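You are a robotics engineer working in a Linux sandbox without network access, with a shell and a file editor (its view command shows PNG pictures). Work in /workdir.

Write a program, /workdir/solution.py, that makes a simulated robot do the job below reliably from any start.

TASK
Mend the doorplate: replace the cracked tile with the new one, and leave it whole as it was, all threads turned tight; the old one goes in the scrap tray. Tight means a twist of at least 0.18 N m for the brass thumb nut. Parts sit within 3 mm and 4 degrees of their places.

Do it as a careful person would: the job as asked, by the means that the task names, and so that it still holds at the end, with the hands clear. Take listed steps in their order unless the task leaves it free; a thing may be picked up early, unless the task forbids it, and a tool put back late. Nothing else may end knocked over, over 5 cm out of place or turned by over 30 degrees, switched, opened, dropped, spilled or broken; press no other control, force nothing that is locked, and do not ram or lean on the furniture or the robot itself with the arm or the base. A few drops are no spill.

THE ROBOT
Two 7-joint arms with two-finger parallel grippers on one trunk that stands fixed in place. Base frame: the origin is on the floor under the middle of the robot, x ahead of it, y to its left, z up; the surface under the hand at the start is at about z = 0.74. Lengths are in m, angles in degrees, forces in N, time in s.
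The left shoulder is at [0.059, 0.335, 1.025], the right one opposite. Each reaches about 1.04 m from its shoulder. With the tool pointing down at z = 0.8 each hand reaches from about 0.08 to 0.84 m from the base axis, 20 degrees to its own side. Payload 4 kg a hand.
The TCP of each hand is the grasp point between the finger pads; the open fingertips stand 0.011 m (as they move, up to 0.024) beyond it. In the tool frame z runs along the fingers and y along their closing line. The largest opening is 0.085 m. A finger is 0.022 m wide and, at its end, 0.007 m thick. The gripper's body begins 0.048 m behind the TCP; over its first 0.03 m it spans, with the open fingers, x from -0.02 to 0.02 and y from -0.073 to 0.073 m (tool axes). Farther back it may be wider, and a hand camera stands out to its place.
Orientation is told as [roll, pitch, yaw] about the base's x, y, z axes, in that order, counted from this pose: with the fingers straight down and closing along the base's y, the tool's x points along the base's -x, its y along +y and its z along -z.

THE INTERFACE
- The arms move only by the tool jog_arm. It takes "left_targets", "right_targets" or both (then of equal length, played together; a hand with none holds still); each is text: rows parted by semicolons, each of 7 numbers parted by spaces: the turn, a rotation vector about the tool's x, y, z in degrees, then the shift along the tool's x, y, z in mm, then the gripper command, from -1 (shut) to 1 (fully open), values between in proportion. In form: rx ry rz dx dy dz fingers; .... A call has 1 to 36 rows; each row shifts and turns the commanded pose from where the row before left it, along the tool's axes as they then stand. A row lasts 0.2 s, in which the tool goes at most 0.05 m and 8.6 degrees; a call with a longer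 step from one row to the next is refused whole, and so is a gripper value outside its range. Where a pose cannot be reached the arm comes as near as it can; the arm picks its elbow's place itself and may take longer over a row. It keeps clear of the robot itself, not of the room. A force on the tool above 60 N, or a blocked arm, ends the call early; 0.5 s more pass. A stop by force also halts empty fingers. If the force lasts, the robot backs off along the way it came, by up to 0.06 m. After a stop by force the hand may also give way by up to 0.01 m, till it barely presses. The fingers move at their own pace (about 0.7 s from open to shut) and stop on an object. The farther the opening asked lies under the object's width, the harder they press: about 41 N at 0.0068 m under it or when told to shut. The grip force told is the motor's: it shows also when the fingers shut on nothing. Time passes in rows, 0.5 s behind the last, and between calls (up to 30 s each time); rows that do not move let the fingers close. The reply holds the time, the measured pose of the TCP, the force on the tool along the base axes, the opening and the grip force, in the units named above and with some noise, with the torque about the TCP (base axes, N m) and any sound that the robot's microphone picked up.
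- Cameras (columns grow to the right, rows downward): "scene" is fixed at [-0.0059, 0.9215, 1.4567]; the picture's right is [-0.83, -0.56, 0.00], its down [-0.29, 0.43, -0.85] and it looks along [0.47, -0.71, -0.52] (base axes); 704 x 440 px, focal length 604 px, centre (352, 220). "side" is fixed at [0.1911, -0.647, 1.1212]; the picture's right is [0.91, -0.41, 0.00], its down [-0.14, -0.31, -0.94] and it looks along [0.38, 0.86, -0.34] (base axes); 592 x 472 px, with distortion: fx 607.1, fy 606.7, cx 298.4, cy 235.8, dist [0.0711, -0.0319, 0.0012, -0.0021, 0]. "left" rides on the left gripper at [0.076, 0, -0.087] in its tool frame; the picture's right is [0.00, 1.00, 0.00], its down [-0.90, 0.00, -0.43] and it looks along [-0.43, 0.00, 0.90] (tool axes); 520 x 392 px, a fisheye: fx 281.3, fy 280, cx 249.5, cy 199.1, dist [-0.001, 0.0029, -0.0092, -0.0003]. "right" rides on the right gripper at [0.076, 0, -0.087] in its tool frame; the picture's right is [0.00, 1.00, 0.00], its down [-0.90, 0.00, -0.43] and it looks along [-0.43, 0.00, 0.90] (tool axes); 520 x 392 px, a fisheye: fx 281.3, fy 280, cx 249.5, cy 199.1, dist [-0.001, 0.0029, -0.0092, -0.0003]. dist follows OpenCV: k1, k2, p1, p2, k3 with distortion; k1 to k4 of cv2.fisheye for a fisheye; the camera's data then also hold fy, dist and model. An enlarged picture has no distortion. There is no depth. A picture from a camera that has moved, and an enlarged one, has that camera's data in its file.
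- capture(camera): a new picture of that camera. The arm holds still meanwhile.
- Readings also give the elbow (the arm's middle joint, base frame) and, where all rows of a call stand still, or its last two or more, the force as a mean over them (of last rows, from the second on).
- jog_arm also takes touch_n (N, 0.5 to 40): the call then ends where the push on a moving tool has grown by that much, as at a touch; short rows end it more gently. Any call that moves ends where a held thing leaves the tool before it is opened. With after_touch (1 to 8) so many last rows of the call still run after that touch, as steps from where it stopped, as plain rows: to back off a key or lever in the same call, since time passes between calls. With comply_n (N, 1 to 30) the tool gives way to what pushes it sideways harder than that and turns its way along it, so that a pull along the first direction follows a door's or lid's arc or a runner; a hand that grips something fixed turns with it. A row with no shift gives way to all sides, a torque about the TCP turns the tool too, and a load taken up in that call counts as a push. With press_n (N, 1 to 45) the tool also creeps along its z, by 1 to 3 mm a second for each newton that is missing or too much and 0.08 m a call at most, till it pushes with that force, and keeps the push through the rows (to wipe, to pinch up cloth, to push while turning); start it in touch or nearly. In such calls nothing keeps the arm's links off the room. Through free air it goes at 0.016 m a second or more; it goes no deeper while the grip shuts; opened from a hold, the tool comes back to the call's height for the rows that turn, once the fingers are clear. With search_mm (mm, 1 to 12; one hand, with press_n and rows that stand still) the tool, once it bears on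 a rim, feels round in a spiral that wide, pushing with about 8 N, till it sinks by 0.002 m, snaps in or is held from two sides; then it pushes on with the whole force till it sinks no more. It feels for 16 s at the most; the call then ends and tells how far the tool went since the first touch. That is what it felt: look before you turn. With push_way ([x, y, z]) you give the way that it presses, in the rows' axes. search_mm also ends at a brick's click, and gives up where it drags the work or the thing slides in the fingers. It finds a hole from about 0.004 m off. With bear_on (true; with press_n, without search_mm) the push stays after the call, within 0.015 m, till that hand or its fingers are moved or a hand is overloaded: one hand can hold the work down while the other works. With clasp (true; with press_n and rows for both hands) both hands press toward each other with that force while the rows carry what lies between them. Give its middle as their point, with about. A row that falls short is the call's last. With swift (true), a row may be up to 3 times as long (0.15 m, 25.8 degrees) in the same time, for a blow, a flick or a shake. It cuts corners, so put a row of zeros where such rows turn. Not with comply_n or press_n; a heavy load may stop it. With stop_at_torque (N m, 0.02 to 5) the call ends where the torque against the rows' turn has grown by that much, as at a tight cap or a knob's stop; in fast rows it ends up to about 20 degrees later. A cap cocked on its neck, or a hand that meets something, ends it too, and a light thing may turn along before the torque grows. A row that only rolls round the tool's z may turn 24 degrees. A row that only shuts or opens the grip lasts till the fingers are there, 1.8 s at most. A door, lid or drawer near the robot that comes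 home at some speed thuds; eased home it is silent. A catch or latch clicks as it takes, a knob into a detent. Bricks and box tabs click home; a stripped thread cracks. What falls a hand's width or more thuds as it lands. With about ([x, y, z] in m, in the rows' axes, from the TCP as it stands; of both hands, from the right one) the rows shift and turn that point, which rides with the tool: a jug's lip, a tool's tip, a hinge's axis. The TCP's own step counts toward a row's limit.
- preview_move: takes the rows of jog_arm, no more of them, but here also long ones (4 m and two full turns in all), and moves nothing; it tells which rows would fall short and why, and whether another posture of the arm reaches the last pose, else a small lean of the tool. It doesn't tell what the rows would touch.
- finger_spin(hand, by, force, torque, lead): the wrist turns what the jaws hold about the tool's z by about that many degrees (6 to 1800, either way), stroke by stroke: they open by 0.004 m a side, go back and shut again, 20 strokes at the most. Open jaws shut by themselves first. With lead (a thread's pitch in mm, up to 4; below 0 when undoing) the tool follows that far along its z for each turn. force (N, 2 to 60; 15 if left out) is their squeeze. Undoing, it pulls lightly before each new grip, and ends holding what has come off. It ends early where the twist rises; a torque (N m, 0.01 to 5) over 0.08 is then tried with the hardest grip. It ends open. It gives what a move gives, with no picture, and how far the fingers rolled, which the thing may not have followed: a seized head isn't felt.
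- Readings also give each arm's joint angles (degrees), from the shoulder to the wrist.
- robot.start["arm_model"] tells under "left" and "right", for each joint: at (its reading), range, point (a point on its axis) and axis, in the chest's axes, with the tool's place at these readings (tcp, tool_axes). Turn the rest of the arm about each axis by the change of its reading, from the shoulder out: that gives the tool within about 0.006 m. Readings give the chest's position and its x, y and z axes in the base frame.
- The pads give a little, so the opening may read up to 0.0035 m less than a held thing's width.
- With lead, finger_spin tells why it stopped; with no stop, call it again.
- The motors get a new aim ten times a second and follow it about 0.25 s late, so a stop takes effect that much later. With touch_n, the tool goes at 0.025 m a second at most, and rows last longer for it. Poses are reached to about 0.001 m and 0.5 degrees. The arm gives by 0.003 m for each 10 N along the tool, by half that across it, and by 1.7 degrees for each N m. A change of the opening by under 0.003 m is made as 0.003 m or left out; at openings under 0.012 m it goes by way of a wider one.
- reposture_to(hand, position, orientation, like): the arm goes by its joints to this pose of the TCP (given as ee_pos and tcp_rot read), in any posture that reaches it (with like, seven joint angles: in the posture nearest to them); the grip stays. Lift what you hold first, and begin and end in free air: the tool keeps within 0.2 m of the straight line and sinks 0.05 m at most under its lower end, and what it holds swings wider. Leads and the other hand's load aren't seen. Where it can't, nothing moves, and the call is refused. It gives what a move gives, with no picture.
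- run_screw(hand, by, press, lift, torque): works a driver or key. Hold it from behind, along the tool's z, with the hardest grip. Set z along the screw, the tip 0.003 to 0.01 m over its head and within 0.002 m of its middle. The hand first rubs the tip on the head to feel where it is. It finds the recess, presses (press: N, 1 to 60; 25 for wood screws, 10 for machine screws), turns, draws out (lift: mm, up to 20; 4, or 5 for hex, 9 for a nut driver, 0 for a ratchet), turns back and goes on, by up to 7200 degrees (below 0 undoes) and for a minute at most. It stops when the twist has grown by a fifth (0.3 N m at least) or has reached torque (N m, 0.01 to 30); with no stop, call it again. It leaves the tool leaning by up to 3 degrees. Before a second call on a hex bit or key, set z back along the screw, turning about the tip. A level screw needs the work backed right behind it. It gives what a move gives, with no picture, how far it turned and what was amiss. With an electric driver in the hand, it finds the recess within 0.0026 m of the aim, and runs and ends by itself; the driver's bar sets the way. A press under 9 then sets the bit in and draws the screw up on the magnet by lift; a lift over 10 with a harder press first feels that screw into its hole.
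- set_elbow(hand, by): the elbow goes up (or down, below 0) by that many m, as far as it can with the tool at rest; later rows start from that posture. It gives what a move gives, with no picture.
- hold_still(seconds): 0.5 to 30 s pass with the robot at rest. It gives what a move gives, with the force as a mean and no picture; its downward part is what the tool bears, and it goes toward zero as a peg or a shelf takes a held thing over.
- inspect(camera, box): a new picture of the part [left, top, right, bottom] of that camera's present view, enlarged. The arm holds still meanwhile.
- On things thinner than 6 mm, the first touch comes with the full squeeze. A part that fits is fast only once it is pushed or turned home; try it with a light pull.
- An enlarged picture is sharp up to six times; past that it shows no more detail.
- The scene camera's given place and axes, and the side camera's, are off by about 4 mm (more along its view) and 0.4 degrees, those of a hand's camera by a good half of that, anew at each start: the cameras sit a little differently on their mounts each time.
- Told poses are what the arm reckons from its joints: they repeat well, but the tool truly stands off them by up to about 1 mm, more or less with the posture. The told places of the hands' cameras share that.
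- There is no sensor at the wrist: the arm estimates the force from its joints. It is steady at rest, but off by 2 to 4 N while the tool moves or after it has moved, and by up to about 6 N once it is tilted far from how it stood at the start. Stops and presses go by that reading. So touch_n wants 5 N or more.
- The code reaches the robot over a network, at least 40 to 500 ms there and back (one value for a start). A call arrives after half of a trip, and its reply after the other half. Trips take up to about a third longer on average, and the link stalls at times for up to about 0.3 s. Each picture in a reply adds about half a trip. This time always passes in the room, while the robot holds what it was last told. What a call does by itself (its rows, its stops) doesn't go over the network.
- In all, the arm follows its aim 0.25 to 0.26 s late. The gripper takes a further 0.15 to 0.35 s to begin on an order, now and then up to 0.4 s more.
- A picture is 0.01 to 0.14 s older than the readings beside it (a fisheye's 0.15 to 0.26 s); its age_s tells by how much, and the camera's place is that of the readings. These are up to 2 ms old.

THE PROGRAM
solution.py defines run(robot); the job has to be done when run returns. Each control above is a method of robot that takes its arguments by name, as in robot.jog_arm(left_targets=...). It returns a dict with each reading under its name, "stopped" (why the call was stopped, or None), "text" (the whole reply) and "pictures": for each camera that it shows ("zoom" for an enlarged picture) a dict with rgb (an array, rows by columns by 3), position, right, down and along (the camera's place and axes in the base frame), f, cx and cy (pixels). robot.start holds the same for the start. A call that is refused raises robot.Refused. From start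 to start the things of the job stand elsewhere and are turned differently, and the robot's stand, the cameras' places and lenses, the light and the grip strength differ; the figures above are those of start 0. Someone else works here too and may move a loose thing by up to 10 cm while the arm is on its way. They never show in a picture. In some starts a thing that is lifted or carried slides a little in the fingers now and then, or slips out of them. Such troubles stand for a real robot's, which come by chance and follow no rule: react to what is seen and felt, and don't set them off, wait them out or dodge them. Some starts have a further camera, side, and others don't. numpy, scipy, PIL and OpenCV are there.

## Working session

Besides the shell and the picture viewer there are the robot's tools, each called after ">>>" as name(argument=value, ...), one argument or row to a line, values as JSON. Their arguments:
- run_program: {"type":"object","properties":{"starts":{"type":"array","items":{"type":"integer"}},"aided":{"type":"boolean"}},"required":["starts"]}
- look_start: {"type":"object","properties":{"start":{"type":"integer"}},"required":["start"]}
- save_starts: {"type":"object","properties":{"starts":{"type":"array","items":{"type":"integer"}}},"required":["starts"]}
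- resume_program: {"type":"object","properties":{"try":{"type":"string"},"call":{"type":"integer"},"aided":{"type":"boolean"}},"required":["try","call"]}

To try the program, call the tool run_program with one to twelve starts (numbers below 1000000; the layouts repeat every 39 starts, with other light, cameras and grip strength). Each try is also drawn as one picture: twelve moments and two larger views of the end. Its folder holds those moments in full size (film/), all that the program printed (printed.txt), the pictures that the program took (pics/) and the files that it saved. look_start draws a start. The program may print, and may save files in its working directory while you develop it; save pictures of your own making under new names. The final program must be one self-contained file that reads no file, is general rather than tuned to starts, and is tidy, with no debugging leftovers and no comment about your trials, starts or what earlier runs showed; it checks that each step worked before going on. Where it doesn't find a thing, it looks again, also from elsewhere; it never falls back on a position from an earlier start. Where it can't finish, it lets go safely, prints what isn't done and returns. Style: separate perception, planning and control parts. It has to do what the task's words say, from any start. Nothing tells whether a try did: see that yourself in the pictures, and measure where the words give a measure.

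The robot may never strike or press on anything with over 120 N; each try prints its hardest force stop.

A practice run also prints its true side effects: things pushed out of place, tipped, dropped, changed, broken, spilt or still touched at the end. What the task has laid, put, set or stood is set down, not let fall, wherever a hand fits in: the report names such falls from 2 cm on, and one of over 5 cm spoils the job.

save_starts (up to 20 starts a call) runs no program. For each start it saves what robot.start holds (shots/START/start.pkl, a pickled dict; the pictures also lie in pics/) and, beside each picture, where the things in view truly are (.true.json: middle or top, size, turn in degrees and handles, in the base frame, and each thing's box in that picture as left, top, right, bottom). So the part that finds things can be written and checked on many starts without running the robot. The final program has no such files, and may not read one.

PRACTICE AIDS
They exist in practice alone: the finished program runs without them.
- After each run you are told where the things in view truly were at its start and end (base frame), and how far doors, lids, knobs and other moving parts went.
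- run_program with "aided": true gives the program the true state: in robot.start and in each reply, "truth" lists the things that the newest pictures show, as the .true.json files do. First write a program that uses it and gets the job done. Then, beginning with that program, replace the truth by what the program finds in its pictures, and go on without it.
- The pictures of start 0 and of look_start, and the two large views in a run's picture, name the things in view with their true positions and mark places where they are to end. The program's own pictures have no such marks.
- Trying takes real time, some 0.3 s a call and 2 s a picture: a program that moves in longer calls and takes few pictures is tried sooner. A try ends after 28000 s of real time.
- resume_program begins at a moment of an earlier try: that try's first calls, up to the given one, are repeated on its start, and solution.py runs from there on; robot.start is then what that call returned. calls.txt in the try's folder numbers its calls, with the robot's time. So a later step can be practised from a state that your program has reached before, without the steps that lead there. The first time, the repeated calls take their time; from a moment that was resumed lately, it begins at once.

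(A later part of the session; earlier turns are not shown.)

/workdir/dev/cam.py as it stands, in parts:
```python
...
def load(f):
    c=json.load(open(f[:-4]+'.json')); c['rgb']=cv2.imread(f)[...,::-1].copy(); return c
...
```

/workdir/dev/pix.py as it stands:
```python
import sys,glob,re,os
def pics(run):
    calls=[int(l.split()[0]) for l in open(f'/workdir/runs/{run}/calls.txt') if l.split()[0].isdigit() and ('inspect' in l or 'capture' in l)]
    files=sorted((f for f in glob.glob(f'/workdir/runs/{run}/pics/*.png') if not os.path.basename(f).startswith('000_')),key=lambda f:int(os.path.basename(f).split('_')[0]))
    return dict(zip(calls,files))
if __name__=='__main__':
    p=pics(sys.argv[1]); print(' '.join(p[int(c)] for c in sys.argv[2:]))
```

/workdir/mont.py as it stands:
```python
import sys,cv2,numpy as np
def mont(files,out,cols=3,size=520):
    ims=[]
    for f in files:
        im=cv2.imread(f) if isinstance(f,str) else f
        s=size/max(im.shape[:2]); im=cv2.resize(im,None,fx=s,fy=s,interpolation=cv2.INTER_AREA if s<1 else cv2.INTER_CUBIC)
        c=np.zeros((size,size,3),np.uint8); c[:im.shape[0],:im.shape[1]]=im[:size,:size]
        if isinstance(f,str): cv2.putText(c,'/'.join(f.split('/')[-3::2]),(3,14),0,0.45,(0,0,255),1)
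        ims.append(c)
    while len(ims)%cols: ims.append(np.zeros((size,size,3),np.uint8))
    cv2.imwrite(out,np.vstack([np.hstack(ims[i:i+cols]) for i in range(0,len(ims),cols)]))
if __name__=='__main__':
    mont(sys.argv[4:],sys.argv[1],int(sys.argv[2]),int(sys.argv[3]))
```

>>> run_program(
  starts=[43,44,45,46,47,49,58,63,64,66,77,73],
)

```text
start 43: the program ran to its end; ended at 452 s after 210 calls; force stops 0; side effects: none; picture: runs/017_start43/film.png
truly, at the start (base frame, m): doorplate back middle [0.574, -0.12, 0.762], turned -95.0 degrees; new tile middle [0.559, -0.381, 0.754], turned -39.0 degrees; number five tile middle [0.579, -0.071, 0.758], turned -95.0 degrees; number three tile middle [0.57, -0.169, 0.758], turned -95.0 degrees; tile frame middle [0.574, -0.12, 0.769], turned -95.0 degrees; brass thumb nut middle [0.582, -0.03, 0.78], turned -95.0 degrees; brass thumb nut middle [0.566, -0.211, 0.78], turned -95.0 degrees; cracked tile middle [0.574, -0.12, 0.758], turned -95.0 degrees; scrap tray top [0.598, 0.166, 0.744], turned -96.0 degrees; scrap tray middle [0.598, 0.166, 0.752], turned -96.0 degrees; doorplate leaflet middle [0.817, -0.067, 0.873], turned -98.0 degrees; tile board middle [0.633, -0.454, 0.748], turned -91.0 degrees
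truly, at the end (base frame, m): doorplate back middle [0.571, -0.121, 0.762], turned -91.0 degrees; new tile middle [0.559, -0.381, 0.754], turned -39.0 degrees; number five tile middle [0.573, -0.071, 0.758], turned -91.0 degrees; number three tile middle [0.57, -0.169, 0.758], turned -92.0 degrees; tile frame middle [0.572, -0.12, 0.769], turned -91.0 degrees; brass thumb nut middle [0.489, -0.015, 0.747], turned 175.0 degrees; brass thumb nut middle [0.501, -0.213, 0.747], turned 175.0 degrees; cracked tile middle [0.571, -0.12, 0.758], turned -92.0 degrees; scrap tray top [0.598, 0.166, 0.744], turned -96.0 degrees; scrap tray middle [0.598, 0.166, 0.752], turned -96.0 degrees; tile board middle [0.633, -0.454, 0.748], turned -91.0 degrees
the thumb nut slipped out of the fingers; looking for it again
the fingers met something on their way down to the thumb nut; looking for it again
the fingers met something on their way down to the thumb nut; looking for it again
the fingers met something on their way down to the thumb nut; looking for it again
the fingers met something on their way down to the thumb nut; looking for it again
the fingers met something on their way down to the thumb nut; looking for it again
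the fingers met something on their way down to the thumb nut; looking for it again
the fingers met something on their way down to the thumb nut; looking for it again
the fingers met something on their way down to the thumb nut; looking for it again
Stopped because the thumb nut could not be brought to its place. Not done: taking off the right nut, taking off the frame, putting the cracked tile in the scrap tray, fitting the new tile, fitting the frame, doing up the left nut, doing up the right nut, leaving the doorplate where it lay.
sim 452 s, real 716 s

start 44: the program ran to its end; ended at 753 s after 425 calls; force stops 0; side effects: none; picture: runs/017_start44/film.png
truly, at the start (base frame, m): doorplate back middle [0.548, -0.117, 0.762], turned -114.0 degrees; new tile middle [0.538, -0.378, 0.752], turned -77.0 degrees; number five tile middle [0.567, -0.072, 0.758], turned -114.0 degrees; number three tile middle [0.528, -0.162, 0.758], turned -114.0 degrees; tile frame middle [0.548, -0.117, 0.769], turned -114.0 degrees; brass thumb nut middle [0.584, -0.033, 0.78], turned -114.0 degrees; brass thumb nut middle [0.511, -0.2, 0.78], turned -114.0 degrees; cracked tile middle [0.548, -0.117, 0.758], turned -114.0 degrees; scrap tray top [0.595, 0.159, 0.744], turned -86.0 degrees; scrap tray middle [0.595, 0.159, 0.752], turned -86.0 degrees; doorplate leaflet middle [0.776, -0.076, 0.873], turned -88.0 degrees; tile board middle [0.631, -0.463, 0.748], turned -99.0 degrees
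truly, at the end (base frame, m): doorplate back middle [0.548, -0.116, 0.762], turned -114.0 degrees; new tile middle [0.548, -0.116, 0.758], turned -114.0 degrees; number five tile middle [0.568, -0.071, 0.758], turned -114.0 degrees; number three tile middle [0.528, -0.162, 0.758], turned -113.0 degrees; tile frame middle [0.548, -0.116, 0.769], turned -114.0 degrees; brass thumb nut middle [0.584, -0.033, 0.78], turned 112.0 degrees; brass thumb nut middle [0.512, -0.199, 0.78], turned 124.0 degrees; cracked tile middle [0.596, 0.157, 0.75], turned -111.0 degrees; scrap tray top [0.595, 0.159, 0.744], turned -86.0 degrees; scrap tray middle [0.595, 0.159, 0.752], turned -86.0 degrees; tile board middle [0.631, -0.463, 0.748], turned -99.0 degrees
the tile frame slipped out of the fingers; looking for it again
The thumb nut is done up with 0.39 N m.
the thumb nut slipped out of the fingers; looking for it again
The thumb nut is done up with 0.39 N m.
The doorplate is mended.
sim 753 s, real 1160 s

start 45: the program ran to its end; ended at 742 s after 383 calls; force stops 0; side effects: none; picture: runs/017_start45/film.png
truly, at the start (base frame, m): doorplate back middle [0.451, -0.029, 0.762], turned -120.0 degrees; new tile middle [0.55, -0.299, 0.754], turned 174.0 degrees; number five tile middle [0.475, 0.013, 0.758], turned -120.0 degrees; number three tile middle [0.426, -0.072, 0.758], turned -120.0 degrees; tile frame middle [0.451, -0.029, 0.769], turned -120.0 degrees; brass thumb nut middle [0.496, 0.05, 0.78], turned -120.0 degrees; brass thumb nut middle [0.405, -0.108, 0.78], turned -120.0 degrees; cracked tile middle [0.451, -0.029, 0.758], turned -120.0 degrees; scrap tray top [0.564, 0.251, 0.744], turned -97.0 degrees; scrap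 tray middle [0.564, 0.251, 0.752], turned -97.0 degrees; doorplate leaflet middle [0.759, 0.05, 0.873], turned -96.0 degrees; tile board middle [0.548, -0.352, 0.748], turned -87.0 degrees
truly, at the end (base frame, m): doorplate back middle [0.45, -0.029, 0.762], turned -120.0 degrees; new tile middle [0.45, -0.03, 0.758], turned -119.0 degrees; number five tile middle [0.474, 0.014, 0.758], turned -120.0 degrees; number three tile middle [0.426, -0.072, 0.758], turned -119.0 degrees; tile frame middle [0.45, -0.029, 0.769], turned -120.0 degrees; brass thumb nut middle [0.495, 0.05, 0.78], turned 106.0 degrees; brass thumb nut middle [0.405, -0.108, 0.78], turned 106.0 degrees; cracked tile middle [0.564, 0.25, 0.75], turned -118.0 degrees; scrap tray top [0.564, 0.251, 0.744], turned -97.0 degrees; tile board middle [0.548, -0.352, 0.748], turned -87.0 degrees; scrap tray middle [0.564, 0.251, 0.752], turned -97.0 degrees
The thumb nut is done up with 0.34 N m.
The thumb nut is done up with 0.36 N m.
The doorplate is mended.
sim 741 s, real 1157 s

start 46: the program ran to its end; ended at 780 s after 377 calls; force stops 0; side effects: none; picture: runs/017_start46/film.png
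truly, at the start (base frame, m): doorplate back middle [0.573, -0.067, 0.762], turned -99.0 degrees; new tile middle [0.651, -0.385, 0.754], turned -115.0 degrees; number five tile middle [0.581, -0.019, 0.758], turned -99.0 degrees; number three tile middle [0.566, -0.115, 0.758], turned -99.0 degrees; tile frame middle [0.573, -0.067, 0.769], turned -99.0 degrees; brass thumb nut middle [0.588, 0.023, 0.78], turned -99.0 degrees; brass thumb nut middle [0.559, -0.157, 0.78], turned -99.0 degrees; cracked tile middle [0.573, -0.067, 0.758], turned -99.0 degrees; scrap tray top [0.584, 0.219, 0.744], turned -96.0 degrees; scrap tray middle [0.584, 0.219, 0.752], turned -96.0 degrees; tile board middle [0.622, -0.437, 0.748], turned -102.0 degrees
truly, at the end (base frame, m): doorplate back middle [0.574, -0.067, 0.762], turned -99.0 degrees; new tile middle [0.574, -0.068, 0.758], turned -99.0 degrees; number five tile middle [0.581, -0.019, 0.758], turned -99.0 degrees; number three tile middle [0.566, -0.116, 0.758], turned -99.0 degrees; tile frame middle [0.573, -0.068, 0.769], turned -99.0 degrees; brass thumb nut middle [0.588, 0.023, 0.78], turned 161.0 degrees; brass thumb nut middle [0.559, -0.157, 0.78], turned 168.0 degrees; cracked tile middle [0.584, 0.22, 0.75], turned -98.0 degrees; scrap tray top [0.584, 0.219, 0.744], turned -96.0 degrees; scrap tray middle [0.584, 0.219, 0.752], turned -96.0 degrees; tile board middle [0.622, -0.437, 0.748], turned -102.0 degrees
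The thumb nut is done up with 0.42 N m.
The thumb nut is done up with 0.46 N m.
The doorplate is mended.
sim 780 s, real 1149 s

start 47: the program ran to its end; ended at 554 s after 282 calls; force stops 0; side effects: none; picture: runs/017_start47/film.png
truly, at the start (base frame, m): doorplate back middle [0.568, -0.002, 0.762], turned -92.0 degrees; new tile middle [0.651, -0.203, 0.754], turned 51.0 degrees; number five tile middle [0.569, 0.047, 0.758], turned -92.0 degrees; number three tile middle [0.566, -0.051, 0.758], turned -92.0 degrees; tile frame middle [0.568, -0.002, 0.769], turned -92.0 degrees; brass thumb nut middle [0.571, 0.089, 0.78], turned -92.0 degrees; brass thumb nut middle [0.565, -0.093, 0.78], turned -92.0 degrees; cracked tile middle [0.568, -0.002, 0.758], turned -92.0 degrees; scrap tray top [0.635, 0.268, 0.744], turned -84.0 degrees; scrap tray middle [0.635, 0.268, 0.752], turned -84.0 degrees
truly, at the end (base frame, m): doorplate back middle [0.566, -0.002, 0.762], turned -90.0 degrees; new tile middle [0.639, -0.168, 0.746], turned 31.0 degrees; number five tile middle [0.567, 0.048, 0.758], turned -90.0 degrees; number three tile middle [0.566, -0.051, 0.758], turned -90.0 degrees; tile frame middle [0.409, -0.043, 0.744], turned -106.0 degrees; brass thumb nut middle [0.478, 0.094, 0.747], turned 178.0 degrees; brass thumb nut middle [0.471, -0.093, 0.747], turned 178.0 degrees; cracked tile middle [0.636, 0.269, 0.75], turned -90.0 degrees; scrap tray top [0.635, 0.268, 0.744], turned -84.0 degrees; scrap tray middle [0.635, 0.268, 0.752], turned -84.0 degrees; green plaque middle [0.221, -0.75, 0.957], turned -180.0 degrees; tile board middle [0.673, -0.347, 0.748], turned -90.0 degrees
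the new tile slipped out of the fingers; looking for it again
the fingers met something on their way down to the new tile; looking for it again
the fingers met something on their way down to the new tile; looking for it again
the fingers met something on their way down to the new tile; looking for it again
the fingers met something on their way down to the new tile; looking for it again
the fingers met something on their way down to the new tile; looking for it again
the fingers met something on their way down to the new tile; looking for it again
the fingers met something on their way down to the new tile; looking for it again
the fingers met something on their way down to the new tile; looking for it again
Stopped because the new tile could not be brought to its place. Not done: fitting the new tile, fitting the frame, doing up the left nut, doing up the right nut, leaving the doorplate where it lay.
sim 554 s, real 810 s

start 49: the program ran to its end; ended at 771 s after 415 calls; force stops 0; side effects: none; picture: runs/017_start49/film.png
truly, at the start (base frame, m): doorplate back middle [0.438, -0.161, 0.762], turned -100.0 degrees; new tile middle [0.616, -0.39, 0.754], turned -168.0 degrees; number five tile middle [0.447, -0.113, 0.758], turned -100.0 degrees; number three tile middle [0.43, -0.209, 0.758], turned -100.0 degrees; tile frame middle [0.438, -0.161, 0.769], turned -100.0 degrees; brass thumb nut middle [0.454, -0.071, 0.78], turned -100.0 degrees; brass thumb nut middle [0.423, -0.251, 0.78], turned -100.0 degrees; cracked tile middle [0.438, -0.161, 0.758], turned -100.0 degrees; scrap tray top [0.617, 0.143, 0.744], turned -96.0 degrees; tile board middle [0.623, -0.45, 0.748], turned -90.0 degrees; scrap tray middle [0.617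, 0.143, 0.752], turned -96.0 degrees
truly, at the end (base frame, m): doorplate back middle [0.439, -0.162, 0.762], turned -100.0 degrees; new tile middle [0.44, -0.161, 0.758], turned -100.0 degrees; number five tile middle [0.448, -0.113, 0.758], turned -100.0 degrees; number three tile middle [0.43, -0.211, 0.758], turned -100.0 degrees; tile frame middle [0.439, -0.161, 0.769], turned -100.0 degrees; brass thumb nut middle [0.455, -0.072, 0.78], turned 162.0 degrees; brass thumb nut middle [0.423, -0.251, 0.78], turned 167.0 degrees; cracked tile middle [0.616, 0.142, 0.75], turned -95.0 degrees; scrap tray top [0.617, 0.143, 0.744], turned -96.0 degrees; tile board middle [0.623, -0.45, 0.748], turned -90.0 degrees; scrap tray middle [0.617, 0.143, 0.752], turned -96.0 degrees
the fingers did not get hold of the new tile; looking for it again
the thumb nut slipped out of the fingers; looking for it again
The thumb nut is done up with 0.45 N m.
The thumb nut is done up with 0.46 N m.
The doorplate is mended.
sim 771 s, real 1198 s

start 58: the program ran to its end; ended at 911 s after 423 calls; force stops 0; side effects: none; picture: runs/017_start58/film.png
truly, at the start (base frame, m): doorplate back middle [0.674, -0.105, 0.762], turned -70.0 degrees; new tile middle [0.693, -0.397, 0.754], turned -65.0 degrees; number five tile middle [0.658, -0.059, 0.758], turned -70.0 degrees; number three tile middle [0.691, -0.152, 0.758], turned -70.0 degrees; tile frame middle [0.674, -0.105, 0.769], turned -70.0 degrees; brass thumb nut middle [0.643, -0.02, 0.78], turned -70.0 degrees; brass thumb nut middle [0.706, -0.191, 0.78], turned -70.0 degrees; cracked tile middle [0.674, -0.105, 0.758], turned -70.0 degrees; scrap tray top [0.701, 0.162, 0.744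], turned -121.0 degrees; scrap tray middle [0.701, 0.162, 0.752], turned -121.0 degrees
truly, at the end (base frame, m): doorplate back middle [0.675, -0.106, 0.762], turned -70.0 degrees; new tile middle [0.675, -0.106, 0.758], turned -70.0 degrees; number five tile middle [0.658, -0.06, 0.758], turned -70.0 degrees; number three tile middle [0.692, -0.153, 0.758], turned -70.0 degrees; tile frame middle [0.676, -0.106, 0.769], turned -70.0 degrees; brass thumb nut middle [0.643, -0.021, 0.78], turned -178.0 degrees; brass thumb nut middle [0.706, -0.192, 0.78], turned 62.0 degrees; cracked tile middle [0.701, 0.162, 0.75], turned -69.0 degrees; scrap tray top [0.701, 0.162, 0.744], turned -121.0 degrees
the tile frame slipped out of the fingers; looking for it again
the fingers did not get hold of the thumb nut; looking for it again
The thumb nut is done up with 0.36 N m.
The thumb nut is done up with 0.43 N m.
The doorplate is mended.
sim 911 s, real 1308 s

start 63: the program ran to its end; ended at 497 s after 247 calls; force stops 0; side effects: none; picture: runs/017_start63/film.png
truly, at the start (base frame, m): doorplate back middle [0.722, -0.082, 0.762], turned -50.0 degrees; new tile middle [0.902, -0.196, 0.754], turned 121.0 degrees; number five tile middle [0.69, -0.045, 0.758], turned -50.0 degrees; number three tile middle [0.753, -0.12, 0.758], turned -50.0 degrees; tile frame middle [0.722, -0.082, 0.769], turned -50.0 degrees; brass thumb nut middle [0.664, -0.012, 0.78], turned -50.0 degrees; brass thumb nut middle [0.78, -0.152, 0.78], turned -50.0 degrees; cracked tile middle [0.722, -0.082, 0.758], turned -50.0 degrees; scrap tray top [0.592, 0.181, 0.744], turned -17.0 degrees; scrap tray middle [0.592, 0.181, 0.752], turned -17.0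 degrees
truly, at the end (base frame, m): doorplate back middle [0.657, -0.099, 0.762], turned -49.0 degrees; new tile middle [0.902, -0.196, 0.754], turned 121.0 degrees; number five tile middle [0.625, -0.062, 0.758], turned -49.0 degrees; number three tile middle [0.689, -0.136, 0.758], turned -49.0 degrees; tile frame middle [0.455, 0.019, 0.744], turned -94.0 degrees; brass thumb nut middle [0.524, -0.085, 0.747], turned -140.0 degrees; brass thumb nut middle [0.623, -0.202, 0.747], turned -140.0 degrees; cracked tile middle [0.594, 0.181, 0.75], turned -53.0 degrees; scrap tray top [0.592, 0.181, 0.744], turned -17.0 degrees; scrap tray middle [0.592, 0.181, 0.752], turned -17.0 degrees
the cracked tile slipped out of the fingers; looking for it again
Stopped because there is no free place for the new tile. Not done: fitting the new tile, fitting the frame, doing up the left nut, doing up the right nut, leaving the doorplate where it lay.
sim 496 s, real 816 s

start 64: the program ran to its end; ended at 715 s after 326 calls; force stops 0; side effects: none; picture: runs/017_start64/film.png
truly, at the start (base frame, m): doorplate back middle [0.653, -0.106, 0.762], turned -45.0 degrees; new tile middle [0.963, -0.231, 0.754], turned 143.0 degrees; number five tile middle [0.619, -0.072, 0.758], turned -45.0 degrees; number three tile middle [0.688, -0.141, 0.758], turned -45.0 degrees; tile frame middle [0.653, -0.106, 0.769], turned -45.0 degrees; brass thumb nut middle [0.589, -0.042, 0.78], turned -45.0 degrees; brass thumb nut middle [0.718, -0.171, 0.78], turned -45.0 degrees; cracked tile middle [0.653, -0.106, 0.758], turned -45.0 degrees; scrap tray top [0.596, 0.161, 0.744], turned -49.0 degrees; scrap tray middle [0.596, 0.161, 0.752], turned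 -49.0 degrees
truly, at the end (base frame, m): doorplate back middle [0.653, -0.106, 0.762], turned -44.0 degrees; new tile middle [0.654, -0.106, 0.758], turned -44.0 degrees; number five tile middle [0.618, -0.072, 0.758], turned -44.0 degrees; number three tile middle [0.688, -0.14, 0.758], turned -44.0 degrees; tile frame middle [0.559, -0.17, 0.744], turned -27.0 degrees; brass thumb nut middle [0.499, 0.016, 0.747], turned -135.0 degrees; brass thumb nut middle [0.707, -0.281, 0.747], turned -134.0 degrees; cracked tile middle [0.596, 0.159, 0.75], turned -43.0 degrees; scrap tray top [0.596, 0.161, 0.744], turned -49.0 degrees; scrap tray middle [0.596, 0.161, 0.752], turned -49.0 degrees
Stopped because the right hand cannot reach its goal. Not done: fitting the frame, doing up the left nut, doing up the right nut, leaving the doorplate where it lay.
sim 714 s, real 971 s

start 66: the program ran to its end; ended at 901 s after 417 calls; force stops 0; side effects: none; picture: runs/017_start66/film.png
truly, at the start (base frame, m): doorplate back middle [0.653, -0.107, 0.762], turned -57.0 degrees; new tile middle [0.942, -0.209, 0.754], turned -118.0 degrees; number five tile middle [0.626, -0.066, 0.758], turned -57.0 degrees; number three tile middle [0.68, -0.148, 0.758], turned -57.0 degrees; tile frame middle [0.653, -0.107, 0.769], turned -57.0 degrees; brass thumb nut middle [0.604, -0.03, 0.78], turned -57.0 degrees; brass thumb nut middle [0.703, -0.183, 0.78], turned -57.0 degrees; cracked tile middle [0.653, -0.107, 0.758], turned -57.0 degrees; scrap tray top [0.594, 0.188, 0.744], turned -26.0 degrees; scrap tray middle [0.594, 0.188, 0.752], turned -26.0 degrees; doorplate leaflet middle [0.917, 0.211, 0.873], turned -51.0 degrees
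truly, at the end (base frame, m): doorplate back middle [0.652, -0.107, 0.762], turned -56.0 degrees; new tile middle [0.652, -0.107, 0.758], turned -56.0 degrees; number five tile middle [0.624, -0.066, 0.758], turned -56.0 degrees; number three tile middle [0.679, -0.148, 0.758], turned -56.0 degrees; tile frame middle [0.652, -0.107, 0.769], turned -56.0 degrees; brass thumb nut middle [0.601, -0.032, 0.78], turned 92.0 degrees; brass thumb nut middle [0.703, -0.183, 0.78], turned 70.0 degrees; cracked tile middle [0.595, 0.187, 0.75], turned -55.0 degrees; scrap tray top [0.594, 0.188, 0.744], turned -26.0 degrees; scrap tray middle [0.594, 0.188, 0.752], turned -26.0 degrees
The thumb nut is done up with 0.32 N m.
The thumb nut is done up with 0.55 N m.
The doorplate is mended.
sim 901 s, real 1264 s

start 77: the program ran to its end; ended at 734 s after 376 calls; force stops 0; side effects: none; picture: runs/017_start77/film.png
truly, at the start (base frame, m): doorplate back middle [0.527, -0.037, 0.762], turned -53.0 degrees; new tile middle [0.574, -0.296, 0.753], turned 177.0 degrees; number five tile middle [0.498, 0.002, 0.758], turned -53.0 degrees; number three tile middle [0.556, -0.077, 0.758], turned -53.0 degrees; tile frame middle [0.527, -0.037, 0.769], turned -53.0 degrees; brass thumb nut middle [0.473, 0.036, 0.78], turned -53.0 degrees; brass thumb nut middle [0.581, -0.11, 0.78], turned -53.0 degrees; cracked tile middle [0.527, -0.037, 0.758], turned -53.0 degrees; scrap tray top [0.656, 0.258, 0.744], turned -101.0 degrees; scrap tray middle [0.656, 0.258, 0.752], turned -101.0 degrees; tile board middle [0.673, -0.347, 0.748], turned -90.0 degrees
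truly, at the end (base frame, m): doorplate back middle [0.528, -0.039, 0.762], turned -53.0 degrees; new tile middle [0.528, -0.038, 0.758], turned -53.0 degrees; number five tile middle [0.499, 0.001, 0.758], turned -53.0 degrees; number three tile middle [0.558, -0.078, 0.758], turned -53.0 degrees; tile frame middle [0.528, -0.038, 0.769], turned -53.0 degrees; brass thumb nut middle [0.473, 0.034, 0.78], turned -104.0 degrees; brass thumb nut middle [0.583, -0.111, 0.78], turned 87.0 degrees; cracked tile middle [0.656, 0.258, 0.75], turned -52.0 degrees; scrap tray top [0.656, 0.258, 0.744], turned -101.0 degrees; green plaque middle [0.22, -0.75, 0.957], turned 180.0 degrees; scrap tray middle [0.656, 0.258, 0.752], turned -101.0 degrees; tile board middle [0.673, -0.347, 0.748], turned -90.0 degrees
The thumb nut is done up with 0.45 N m.
The thumb nut is done up with 0.51 N m.
The doorplate is mended.
sim 734 s, real 1181 s

start 73: the program ran to its end; ended at 781 s after 374 calls; force stops 0; side effects: none; picture: runs/017_start73/film.png
truly, at the start (base frame, m): doorplate back middle [0.544, -0.112, 0.762], turned -108.0 degrees; new tile middle [0.525, -0.343, 0.754], turned 158.0 degrees; number five tile middle [0.559, -0.066, 0.758], turned -108.0 degrees; number three tile middle [0.528, -0.159, 0.758], turned -108.0 degrees; tile frame middle [0.544, -0.112, 0.769], turned -108.0 degrees; brass thumb nut middle [0.572, -0.026, 0.78], turned -108.0 degrees; brass thumb nut middle [0.515, -0.199, 0.78], turned -108.0 degrees; cracked tile middle [0.544, -0.112, 0.758], turned -108.0 degrees; scrap tray top [0.591, 0.173, 0.744], turned -82.0 degrees; scrap tray middle [0.591, 0.173, 0.752], turned -82.0 degrees; tile board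 middle [0.61, -0.46, 0.748], turned -97.0 degrees; doorplate leaflet middle [0.802, -0.068, 0.873], turned -84.0 degrees
truly, at the end (base frame, m): doorplate back middle [0.543, -0.113, 0.762], turned -108.0 degrees; new tile middle [0.543, -0.114, 0.758], turned -108.0 degrees; number five tile middle [0.559, -0.067, 0.758], turned -108.0 degrees; number three tile middle [0.528, -0.16, 0.758], turned -108.0 degrees; tile frame middle [0.543, -0.113, 0.769], turned -108.0 degrees; brass thumb nut middle [0.572, -0.027, 0.78], turned 158.0 degrees; brass thumb nut middle [0.515, -0.199, 0.78], turned 155.0 degrees; cracked tile middle [0.592, 0.171, 0.75], turned -107.0 degrees; scrap tray top [0.591, 0.173, 0.744], turned -82.0 degrees; scrap tray middle [0.591, 0.173, 0.752], turned -82.0 degrees; tile board middle [0.61, -0.46, 0.748], turned -97.0 degrees
The thumb nut is done up with 0.43 N m.
The thumb nut is done up with 0.34 N m.
The doorplate is mended.
sim 781 s, real 1180 s
```

```bash
cd /workdir && grep -v "  turn " runs/017_start43/log.txt | sed -n '/taking off the right/,$p' | cut -c1-150 | head -50
```

```text
 198.6 c84 == taking off the right nut [ 573.7 -119.1  739.5] y-95.2 t[0. 0.]
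 208.7 c89       fit doorplate 0.59 [ 575.8 -118.5  739.1] y-94.3 t[-0.1 -0.2] d[ 2.2  0.5 -0.5]
 208.7 c89       fit doorplate 0.41 [ 575.5 -123.2  739. ] y-94.3 t[-0.1 -0.2] d[-0.6 -1.7 -0.5]
 214.0 c91   feel right short -1.1 xy[-0.1 -0.4] F[-1.   0.3  1.6] w41.3 
 226.8 c99       fit doorplate 0.55 [ 575.3 -118.9  739.6] y-94.2 t[0.1 0.1] d[-0.6 -0.4  0.1]
 226.8 c99       match doorplate r0.08 0.12[ 575.8 -123.5] 0.11[ 545.8 -191. ]
 226.8 c99       fit doorplate 0.27 [ 574.9 -123.7  739.6] y-94.2 t[0. 0.] d[-0.9 -0.1  0.1]
 226.8 c99       fit doorplate 0.05 [ 546.5 -190.1  739.5] y-68.8 t[0. 0.] d[ 0.6  1.  -0.1]
 326.8 c124   shut thumb nut w24.0 f32 [ 569.2 -209.1  808.8] y-116.7 t[-0.2  0. ]
 329.7 c127       fit doorplate 0.81 [ 570.8 -119.2  739.4] y-91.8 t[-0.5  0.9] d[-5.1 -0.7 -0.1]
 329.7 c127       fit doorplate 0.81 [ 570.8 -119.2  739.4] y-91.8 t[-0.5  0.9] d[ 2.4 -0.7 -0.1]
 331.8 c128    stopped: stopped in row 3 (right hand): the held thing left the tool; the commanded pose is now the measured one
 339.8 c135       fit thumb nut 0.05 [ 476.1 -212.8  739.5] y-116.7 t[0. 0.] d[ 1.7 -2.8  0. ]
 339.8 c135       fit thumb nut 0.05 [ 476.1 -212.3  740.5] y-116.7 t[0.7 0.4] d[ 1.7 -2.3  0.9]
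 339.8 c135     MEASURE FAILED thumb nut
 344.4 c138       match thumb nut r0.20 0.82[ 499.4 -212. ] 0.36[566.4 -86. ] 0.35[608.4 -83. ]
 344.4 c138       match thumb nut r0.20 0.76[ 494.4 -208. ] 0.36[559.4 -35. ] 0.35[593.4 -88. ]
 344.4 c138       match thumb nut r0.20 0.56[ 488.4 -205. ] 0.49[548.4 -32. ] 0.45[581.4 -43. ]
 346.4 c140       fit thumb nut 0.82 [ 500.9 -212.6  739.7] y-1.8 t[ 0. -0.] d[ 1.5 -0.6  0.2]
 346.4 c140       fit thumb nut 0.88 [ 500.5 -211.6  741.7] y-0.0 t[ 1.9 -1.2] d[1.2 0.4 2.2]
 346.4 c140       fit thumb nut 0.82 [ 500.8 -212.6  739.7] y2.2 t[ 0. -0.] d[0.5 0.4 0.2]
 346.4 c140       fit thumb nut 0.89 [ 500.6 -211.8  741.4] y0.0 t[ 1.7 -1.2] d[0.3 1.2 1.8]
 346.4 c140       fit thumb nut 0.13 [ 493.1 -199.7  739.5] y0.0 t[0. 0.] d[-0.3  1.3 -0. ]
 346.4 c140       fit thumb nut 0.18 [ 493.8 -198.   737.7] y1.3 t[12.7  4.5] d[ 0.4  3.  -1.8]
 351.0 c143       fit thumb nut 0.95 [ 500.4 -212.9  739.9] y-118.7 t[-0.  0.] d[-0.4 -0.3  0.2]
 356.4 c145   feel right short 7.8 xy[0.7 0.2] F[-2.  -1.3  3.5] w41.6 touch
 363.0 c151       fit thumb nut 0.95 [ 500.5 -212.6  740. ] y-118.7 t[-0.  0.] d[0.1 0.3 0.1]
 367.9 c153   feel right short 7.8 xy[-0.6 -0.4] F[-3.5 -0.1  1.5] w41.6 touch
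 374.7 c159       fit thumb nut 0.95 [ 500.5 -212.8  740. ] y-118.7 t[-0.  0.] d[ 0.  -0.2  0.1]
 379.8 c161   feel right short 8.0 xy[-0.1  0.2] F[-1.9  0.9  3.3] w41.6 touch
 386.7 c167       fit thumb nut 0.95 [ 500.5 -212.7  740. ] y-118.7 t[-0.  0.] d[-0.1  0.1  0. ]
 391.8 c169   feel right short 7.8 xy[0.5 0.1] F[-3.   0.4  3.7] w41.6 touch
 398.7 c175       fit thumb nut 0.94 [ 500.6 -212.9  740. ] y-118.7 t[-0.  0.] d[ 0.2 -0.2  0. ]
 403.8 c177   feel right short 7.6 xy[-0.4 -0.5] F[-1.5  0.4  2. ] w41.6 touch
 410.4 c183       fit thumb nut 0.95 [ 500.4 -212.7  740. ] y-118.7 t[-0.  0.] d[-0.2  0.2 -0. ]
 415.8 c185   feel right short 7.6 xy[0.2 0.4] F[-3.5  2.7  2.7] w41.6 touch
 422.5 c191       fit thumb nut 0.95 [ 500.3 -212.9  740. ] y-118.7 t[-0.  0.] d[-0.1 -0.2 -0. ]
 430.0 c195   feel right short 7.8 xy[ 0.5 -0.5] F[-4.7  3.4  3.4] w41.6 touch
 436.7 c201       fit thumb nut 0.95 [ 500.5 -212.8  740. ] y-118.7 t[0. 0.] d[ 0.1  0.  -0. ]
 441.6 c203   feel right short 7.7 xy[-1.  -0.6] F[-2.3  0.4  2.9] w41.6 touch
 445.4 c206 Traceback (most recent call last):
  File "solution.py", line 1523, in f
    try: step()
         ~~~~^^
  File "solution.py", line 1335, in take_off_nut
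    self.handle(hand, NUT, hand.pose @ np.linalg.inv(plain_grasp(NUT).hand), partial(self.put_aside, x))
    ~~~~~~~~~~~^^^^^^^^^^^^^^^^^^^^^^^^^^^^^^^^^^^^^^^^^^^^^^^^^^^^^^^^^^^^^^^^^^^^^^^^^^^^^^^^^^^^^^^^^
  File "solution.py", line 1171, in handle
    raise Trouble(f'the {part.name} could not be brought to its place')
<run_path>.Trouble: the thumb nut could not be brought to its place
```

```bash
cd /workdir && grep -v "  turn " runs/017_start47/log.txt | sed -n '/fitting the new/,$p' | cut -c1-150 | head -42
```

```text
 418.2 c187 == fitting the new tile [565.7  -2.1 739.1] y-90.1 t[0. 0.]
 432.4 c196       fit new tile 1.00 [ 650.8 -205.3  747.6] y51.2 t[-13.8   0.5] d[ 3.4 -1.9 -2.1]
 439.6 c200   feel right short -0.7 xy[ 0.  -0.3] F[0.5 0.1 0.2] w65.9 
 441.6 c201   shut new tile w50.0 f37 [ 651.1 -198.9  773.5] y-128.6 t[-13.5   0.4]
 445.4 c203    stopped: stopped in row 5 (right hand): the held thing left the tool; the commanded pose is now the measured one
 453.1 c210       fit new tile 0.05 [ 627.6 -152.3  739.1] y22.2 t[ 0. -0.] d[-1.7  2.2  0. ]
 453.1 c210       fit new tile 0.06 [ 629.4 -152.2  742.6] y16.5 t[21.   1.2] d[0.1 2.2 3.5]
 453.1 c210       fit new tile 0.99 [ 637.9 -169.3  739.4] y30.8 t[-0.2  0.2] d[ 1.5 -2.   0.3]
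 455.8 c213       fit new tile 0.99 [ 638.1 -169.5  739.4] y30.8 t[-0.2  0.2] d[ 0.2 -0.2 -0. ]
 460.8 c215   feel right short 6.2 xy[-0.3  0.4] F[-0.2  0.9  2.8] w65.9 touch
 470.7 c223       fit new tile 0.99 [ 638.1 -169.5  739.6] y30.8 t[-0.2  0.2] d[-0.  -0.   0.2]
 476.0 c225   feel right short 5.8 xy[0.  0.5] F[ 0.3 -0.9  2.4] w65.9 touch
 482.1 c231       fit new tile 1.00 [ 638.1 -169.4  739.5] y30.8 t[-0.2  0.2] d[ 0.   0.  -0.1]
 487.1 c233   feel right short 6.2 xy[-0.3  0.2] F[-1.4 -0.6  1.4] w65.9 touch
 493.0 c239       fit new tile 1.00 [ 638.  -169.4  739.7] y30.8 t[-0.2  0.2] d[-0.1  0.   0.2]
 498.2 c241   feel right short 5.5 xy[ 0.3 -0.2] F[-1.3 -1.5  4.1] w65.9 touch
 504.1 c247       fit new tile 1.00 [ 637.9 -169.4  739.6] y30.8 t[-0.2  0.2] d[-0.2 -0.  -0.1]
 509.1 c249   feel right short 5.8 xy[-0.4  0. ] F[ 1.4 -1.   1.4] w65.9 touch
 515.0 c255       fit new tile 0.98 [ 638.1 -169.5  739.6] y30.8 t[-0.2  0.2] d[ 0.3 -0.1 -0. ]
 519.9 c257   feel right short 5.9 xy[ 0.3 -0.3] F[-0.4 -2.5  2.4] w65.9 touch
 525.9 c263       fit new tile 1.00 [ 638.  -169.4  739.7] y30.8 t[-0.2  0.2] d[-0.1  0.2  0.1]
 530.9 c265   feel right short 5.9 xy[-0.4  0.4] F[-1.1 -0.5  2.3] w65.9 touch
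 537.0 c271       fit new tile 1.00 [ 638.1 -169.4  739.8] y30.8 t[-0.2  0.2] d[0.1 0.  0.1]
 542.1 c273   feel right short 5.8 xy[ 0.7 -0. ] F[ 0.6 -0.6  2. ] w65.9 touch
 545.6 c276 Traceback (most recent call last):
  File "solution.py", line 1523, in f
    try: step()
         ~~~~^^
  File "solution.py", line 1418, in fit_new_tile
    self.fit_part(NEW_TILE, self.pocket, BACK_TOP - POCKET_FLOOR)
    ~~~~~~~~~~~~~^^^^^^^^^^^^^^^^^^^^^^^^^^^^^^^^^^^^^^^^^^^^^^^^
  File "solution.py", line 1415, in fit_part
    self.handle(self.hand, part, self.bench.things.pop(part.name)[1], deliver, self.bench.plate @ seat)
    ~~~~~~~~~~~^^^^^^^^^^^^^^^^^^^^^^^^^^^^^^^^^^^^^^^^^^^^^^^^^^^^^^^^^^^^^^^^^^^^^^^^^^^^^^^^^^^^^^^^
  File "solution.py", line 1171, in handle
    raise Trouble(f'the {part.name} could not be brought to its place')
<run_path>.Trouble: the new tile could not be brought to its place

 553.5 c282 end
```

```bash
cd /workdir && grep -v "  turn " runs/017_start63/log.txt | sed -n '/putting the cracked/,$p' | cut -c1-150 | grep -v "^    \|^  File"| head -40; echo; grep -v "  turn " runs/017_start64/log.txt | sed -n '/fitting the frame/,$p' | cut -c1-150 | grep -v "^    [~^]" | head -40; python3 mont.py pics/m1.png 3 500 $(python3 dev/pix.py 017_start43 143) $(python3 dev/pix.py 017_start47 213) runs/017_start63/table.png
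```

```text
 369.9 c163 == putting the cracked tile in the scrap tray [658.  -99.2 740.5] y-48.9 t[0. 0.]
 375.1 c168       fit doorplate 0.96 [658.  -99.2 740.8] y-48.9 t[0.1 0. ] d[ 0.  -0.   0.3]
 377.7 c171       fit cracked tile 0.61 [658.  -99.3 752.6] y-48.9 t[0.2 0.2] d[-0.1 -0.   0.1]
 377.7 c171       fit cracked tile 0.64 [656.8 -97.2 749. ] y-49.2 t[2.8 1.4] d[-1.2  2.  -3.5]
 377.7 c171       fit cracked tile 0.61 [658.  -99.2 752.6] y-48.9 t[0.2 0.2] d[ 1.4 -1.4  0.1]
 377.7 c171       fit cracked tile 0.64 [656.8 -97.2 749.1] y-49.2 t[2.8 1.4] d[ 0.2  0.6 -3.5]
 382.7 c173   feel right short -1.1 xy[ 0.1 -0.1] F[ 3.2 -0.6  0.9] w66.0 
 384.7 c174   shut cracked tile w49.9 f36 [658.  -99.2 780. ] y130.8 t[-0.3 -0.1]
 392.7 c180       fit cracked tile 0.62 [411.1 175.3 794.9] y-49.2 t[ 0.1 -0.1] d[ 0.4 -0.1  0.1]
 392.7 c180       fit cracked tile 0.61 [411.1 175.3 795. ] y-49.1 t[ 0.1 -0.1] d[ 0.4 -0.2  0.2]
 392.7 c180   hold [ -0.4  -0.2 -27. ] y-180.0 t[-0.2 -0.3]
 394.3 c182    stopped: stopped in row 1 (right hand): the held thing left the tool; the commanded pose is now the measured one
 419.9 c198       fit doorplate 0.91 [656.8 -99.5 740.1] y-49.2 t[-0.   0.1] d[-1.2 -0.3 -0.4] mount [-0.7 -1.9 -5. ] y0.1 t[0.  0.1]
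 425.5 c201       fit cracked tile 0.86 [413.9 178.  740.5] y-53.4 t[0.1 0.1] d[ 2.6  2.7 -0. ]
 432.1 c205   feel left short 0.1 xy[0.1 0.2] F[-1.1 -1.5 -0.3] w66.3 
 434.2 c206   shut cracked tile w49.9 f35 [414.  178.2 767.7] y126.8 t[0.4 0.3]
 439.4 c210       fit scrap tray 0.81 [593.4 179.7 740.3] y163.2 t[-0.  0.] d[ 1.3 -3.7 -0.2]
 439.4 c210       fit scrap tray 0.81 [593.4 179.7 740.3] y163.2 t[-0.  0.] d[ 1.3 -1.2 -0.2]
 441.6 c213       fit cracked tile 0.59 [592.9 180.5 794.3] y-53.3 t[0.4 0.4] d[-0.3 -0.   0.1]
 441.6 c213       fit cracked tile 0.60 [592.9 180.6 794.3] y-53.6 t[0.6 0. ] d[-0.3 -0.   0.1]
 441.6 c213   hold [  0.2   0.3 -27. ] y179.9 t[ 0.  -0.1]
 447.6 c215   feel left short 6.4 xy[0.2 0.9] F[ 1.1 -1.1  1.1] w49.9 touch
 452.2 c220       fit cracked tile 0.87 [593.5 180.8 744.8] y-53.2 t[0.1 0.1] d[0.2 1.1 0.3]
 452.2 c220 == fitting the new tile [656.8 -99.5 740.5] y-49.2 t[0. 0.]
 452.2 c220     grasp right spare 0 [ 0.   1.5 27.1] y90.0 t[-30.   0.]
 464.3 c227       fit new tile 0.00 [ 907.4 -203.4  749. ] y120.8 t[-0.  -0.1] d[0.6 0.3 0.3]
 464.3 c227       fit new tile 0.00 [ 907.3 -203.4  749.2] y120.8 t[-0.4  0.7] d[0.4 0.3 0.5]
 464.3 c227       fit new tile 1.00 [ 903.1 -196.2  748.8] y120.7 t[-0.1 -0.1] d[0.6 0.4 0.2]
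 464.3 c227     grasp right spare 0 [ 0.   1.5 27.1] y90.0 t[-30.   0.]
 468.6 c232       fit new tile 1.00 [ 903.1 -196.4  748.7] y120.7 t[-0.1  0. ] d[-0.  -0.2 -0.1]
 476.4 c237   feel right short 0.4 xy[-0.   0.9] F[1.  0.9 0.6] w60.1 
 478.4 c238   shut new tile w43.9 f36 [ 901.9 -196.4  776.5] y-149.3 t[ 15.5 -25.8]
 480.6 c239 Traceback (most recent call last):
<run_path>.Trouble: there is no free place for the new tile

 485.7 c240   feel right short 13.1 xy[0.4 0. ] F[1.1 1.3 4.2] w43.9 touch
 496.5 c247 end

 651.4 c292 == fitting the frame [ 653.7 -105.7  740. ] y-43.6 t[0. 0.]
 663.7 c298       fit tile frame 0.87 [ 574.1 -180.7  740. ] y-43.5 t[0.  0.1] d[ 0.2  0.2 -0.1]
 672.4 c302   feel right short -0.3 xy[-0.4  0.4] F[-0.2  0.2  1.6] w74.0 
 674.6 c303   shut tile frame w58.0 f28 [ 573.9 -180.4  761.4] y151.1 t[-0.2  0.3]
 681.4 c307 Traceback (most recent call last):
  File "solution.py", line 1523, in f
    try: step()
         ~~~~^^
  File "solution.py", line 1421, in fit_frame
    self.fit_part(FRAME, pose_at((0, 0, FRAME_SEAT)), STUD_TOP - FRAME_SEAT)
  File "solution.py", line 1415, in fit_part
    self.handle(self.hand, part, self.bench.things.pop(part.name)[1], deliver, self.bench.plate @ seat)
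  File "solution.py", line 1163, in handle
    pose = deliver() if user is hand and user.grasp.plain else self.park(user, [hand.side])
           ~~~~~~~^^
  File "solution.py", line 1410, in deliver
    self.fit_in(seat, entry)
  File "solution.py", line 1257, in fit_in
    goal = self.take_aim(seat) @ pose_at([*np.multiply(nudge, MM), 0]) @ np.linalg.inv(hand.hold)
           ~~~~~~~~~~~~~^^^^^^
  File "solution.py", line 1275, in take_aim
    self.carry_over(hand, moved(before @ seat, aside))
  File "solution.py", line 1210, in carry_over
    self.bench.travel(hand, raised(place, self.bench.z + CARRY_HEIGHT - place[2, 3]) @ np.linalg.inv(hand.hold))
  File "solution.py", line 963, in travel
    hand.travel(goal, height)
  File "solution.py", line 786, in travel
    self.go(goal)
  File "solution.py", line 779, in go
    raise Blocked(f'the {self.side} hand cannot reach its goal')
<run_path>.Blocked: the right hand cannot reach its goal

 692.2 c311   feel right short -0.4 xy[-12.2   6.7] F[-0.1  0.4  1.1] w58.0 
 714.5 c326 end
```

View /workdir/pics/m1.png

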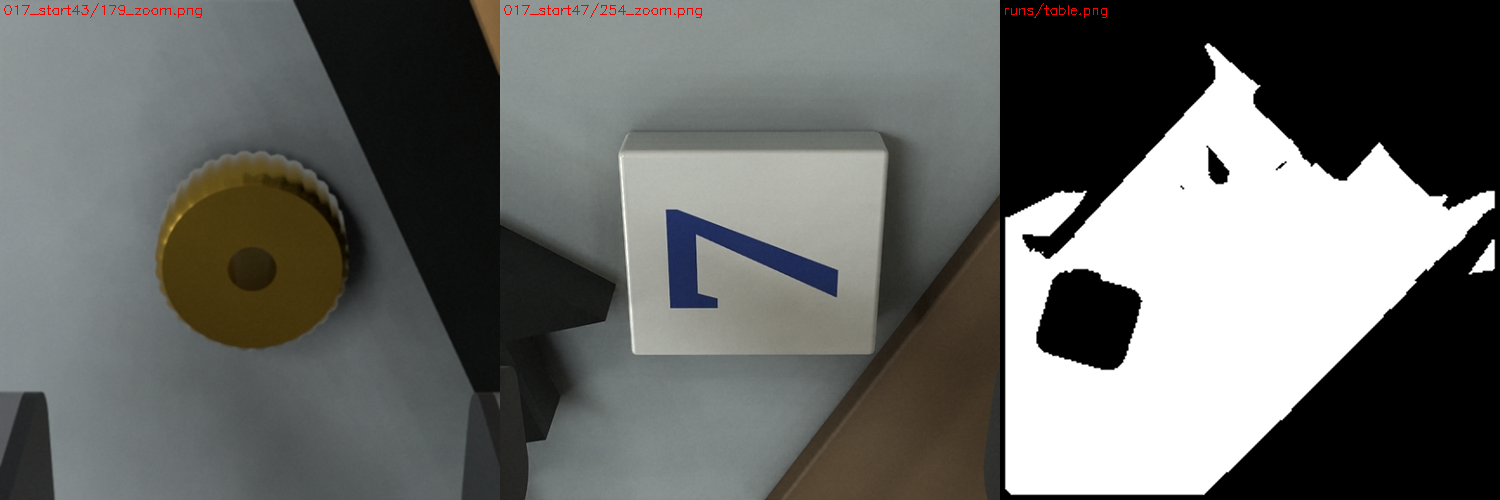

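```bash
cd /workdir && grep -v "  turn " runs/017_start64/log.txt | sed -n '/fitting the new/,/fitting the frame/p' | cut -c1-150 | grep -v "fit new\|fit doorp" | head -30; sed -n '293,308p' runs/017_start64/calls.txt | cut -c1-260; python3 - <<'E'
import pickle
s=pickle.load(open('/workdir/shots/0/start.pkl','rb'))
for j in s['arm_model']['right']['joints'] if 'joints' in s['arm_model']['right'] else s['arm_model']['right']: print(j)
E
```

```text
 506.3 c210 == fitting the new tile [ 652.1 -105.   740. ] y-43.9 t[0. 0.]
 506.3 c210     grasp right spare 5 [ 8.9  1.6 24.5] y10.0 t[-8.7 49.2]
 534.2 c224   feel right short -0.2 xy[-0.   0.5] F[ 0.3  0.7 -0.7] w72.0 
 536.0 c225   shut new tile w53.6 f35 [ 955.1 -225.8  773.4] y153.5 t[-22.2 -45.1]
 547.2 c231   hold [ 12.5   1.  -23.5] y-10.2 t[  0.2 -50.3]
 557.7 c235   feel right short 6.8 xy[-0.5 -0.1] F[-0.4 -1.7  1.8] w53.2 touch
 563.0 c238   parked [416.4  98.  740. ] y-139.2 t[-0.  0.]
 577.3 c245   feel right short 0.3 xy[-0.  -0.1] F[1.2 1.1 3.5] w68.0 
 579.1 c246   shut new tile w50.0 f32 [415.5  98.4 768.2] y-138.1 t[-0.1 -0.1]
 590.9 c252   hold [ -1.   -0.1 -27.2] y0.2 t[0.5 2.1]
 596.9 c255   feel right short 8.6 xy[0.2 0.1] F[-0.4  0.5  1.8] w50.0 touch
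 601.9 c259   hold [ -1.1   0.1 -27.3] y0.3 t[0.7 1.8]
 607.6 c262   feel right short 9.0 xy[-0.2 -0.1] F[-0.7  1.3  0.9] w50.0 touch
 615.2 c268   hold [ -0.9   0.1 -27.2] y0.4 t[0.9 2.1]
 621.0 c271   feel right short 8.6 xy[-0.2 -0.1] F[-0.2 -0.4  3.7] w50.0 touch
 626.1 c275   hold [ -1.1  -0.1 -27.2] y0.4 t[1.1 2.1]
 631.9 c278   feel right short 9.6 xy[-0.2  0.8] F[0.1 1.3 1.5] w50.0 touch
 637.1 c282   hold [ -1.    0.1 -27.6] y0.5 t[1.1 1.9]
 643.2 c285   feel right short 7.8 xy[ 0.3 -0.7] F[0.6 0.5 2.5] w50.0 touch
 651.4 c292 == fitting the frame [ 653.7 -105.7  740. ] y-43.6 t[0. 0.]
293 658.2 s jog_arm
294 659.8 s hold_still
295 661.0 s jog_arm
296 662.1 s jog_arm
297 663.7 s hold_still
298 664.3 s inspect
299 665.7 s jog_arm
300 667.1 s hold_still
301 668.3 s jog_arm
302 672.4 s jog_arm
303 674.6 s jog_arm
304 677.4 s jog_arm
305 678.8 s jog_arm
306 680.2 s hold_still
307 681.4 s jog_arm
308 682.9 s jog_arm
at
range
point
axis
slides
tcp
tool_axes
```

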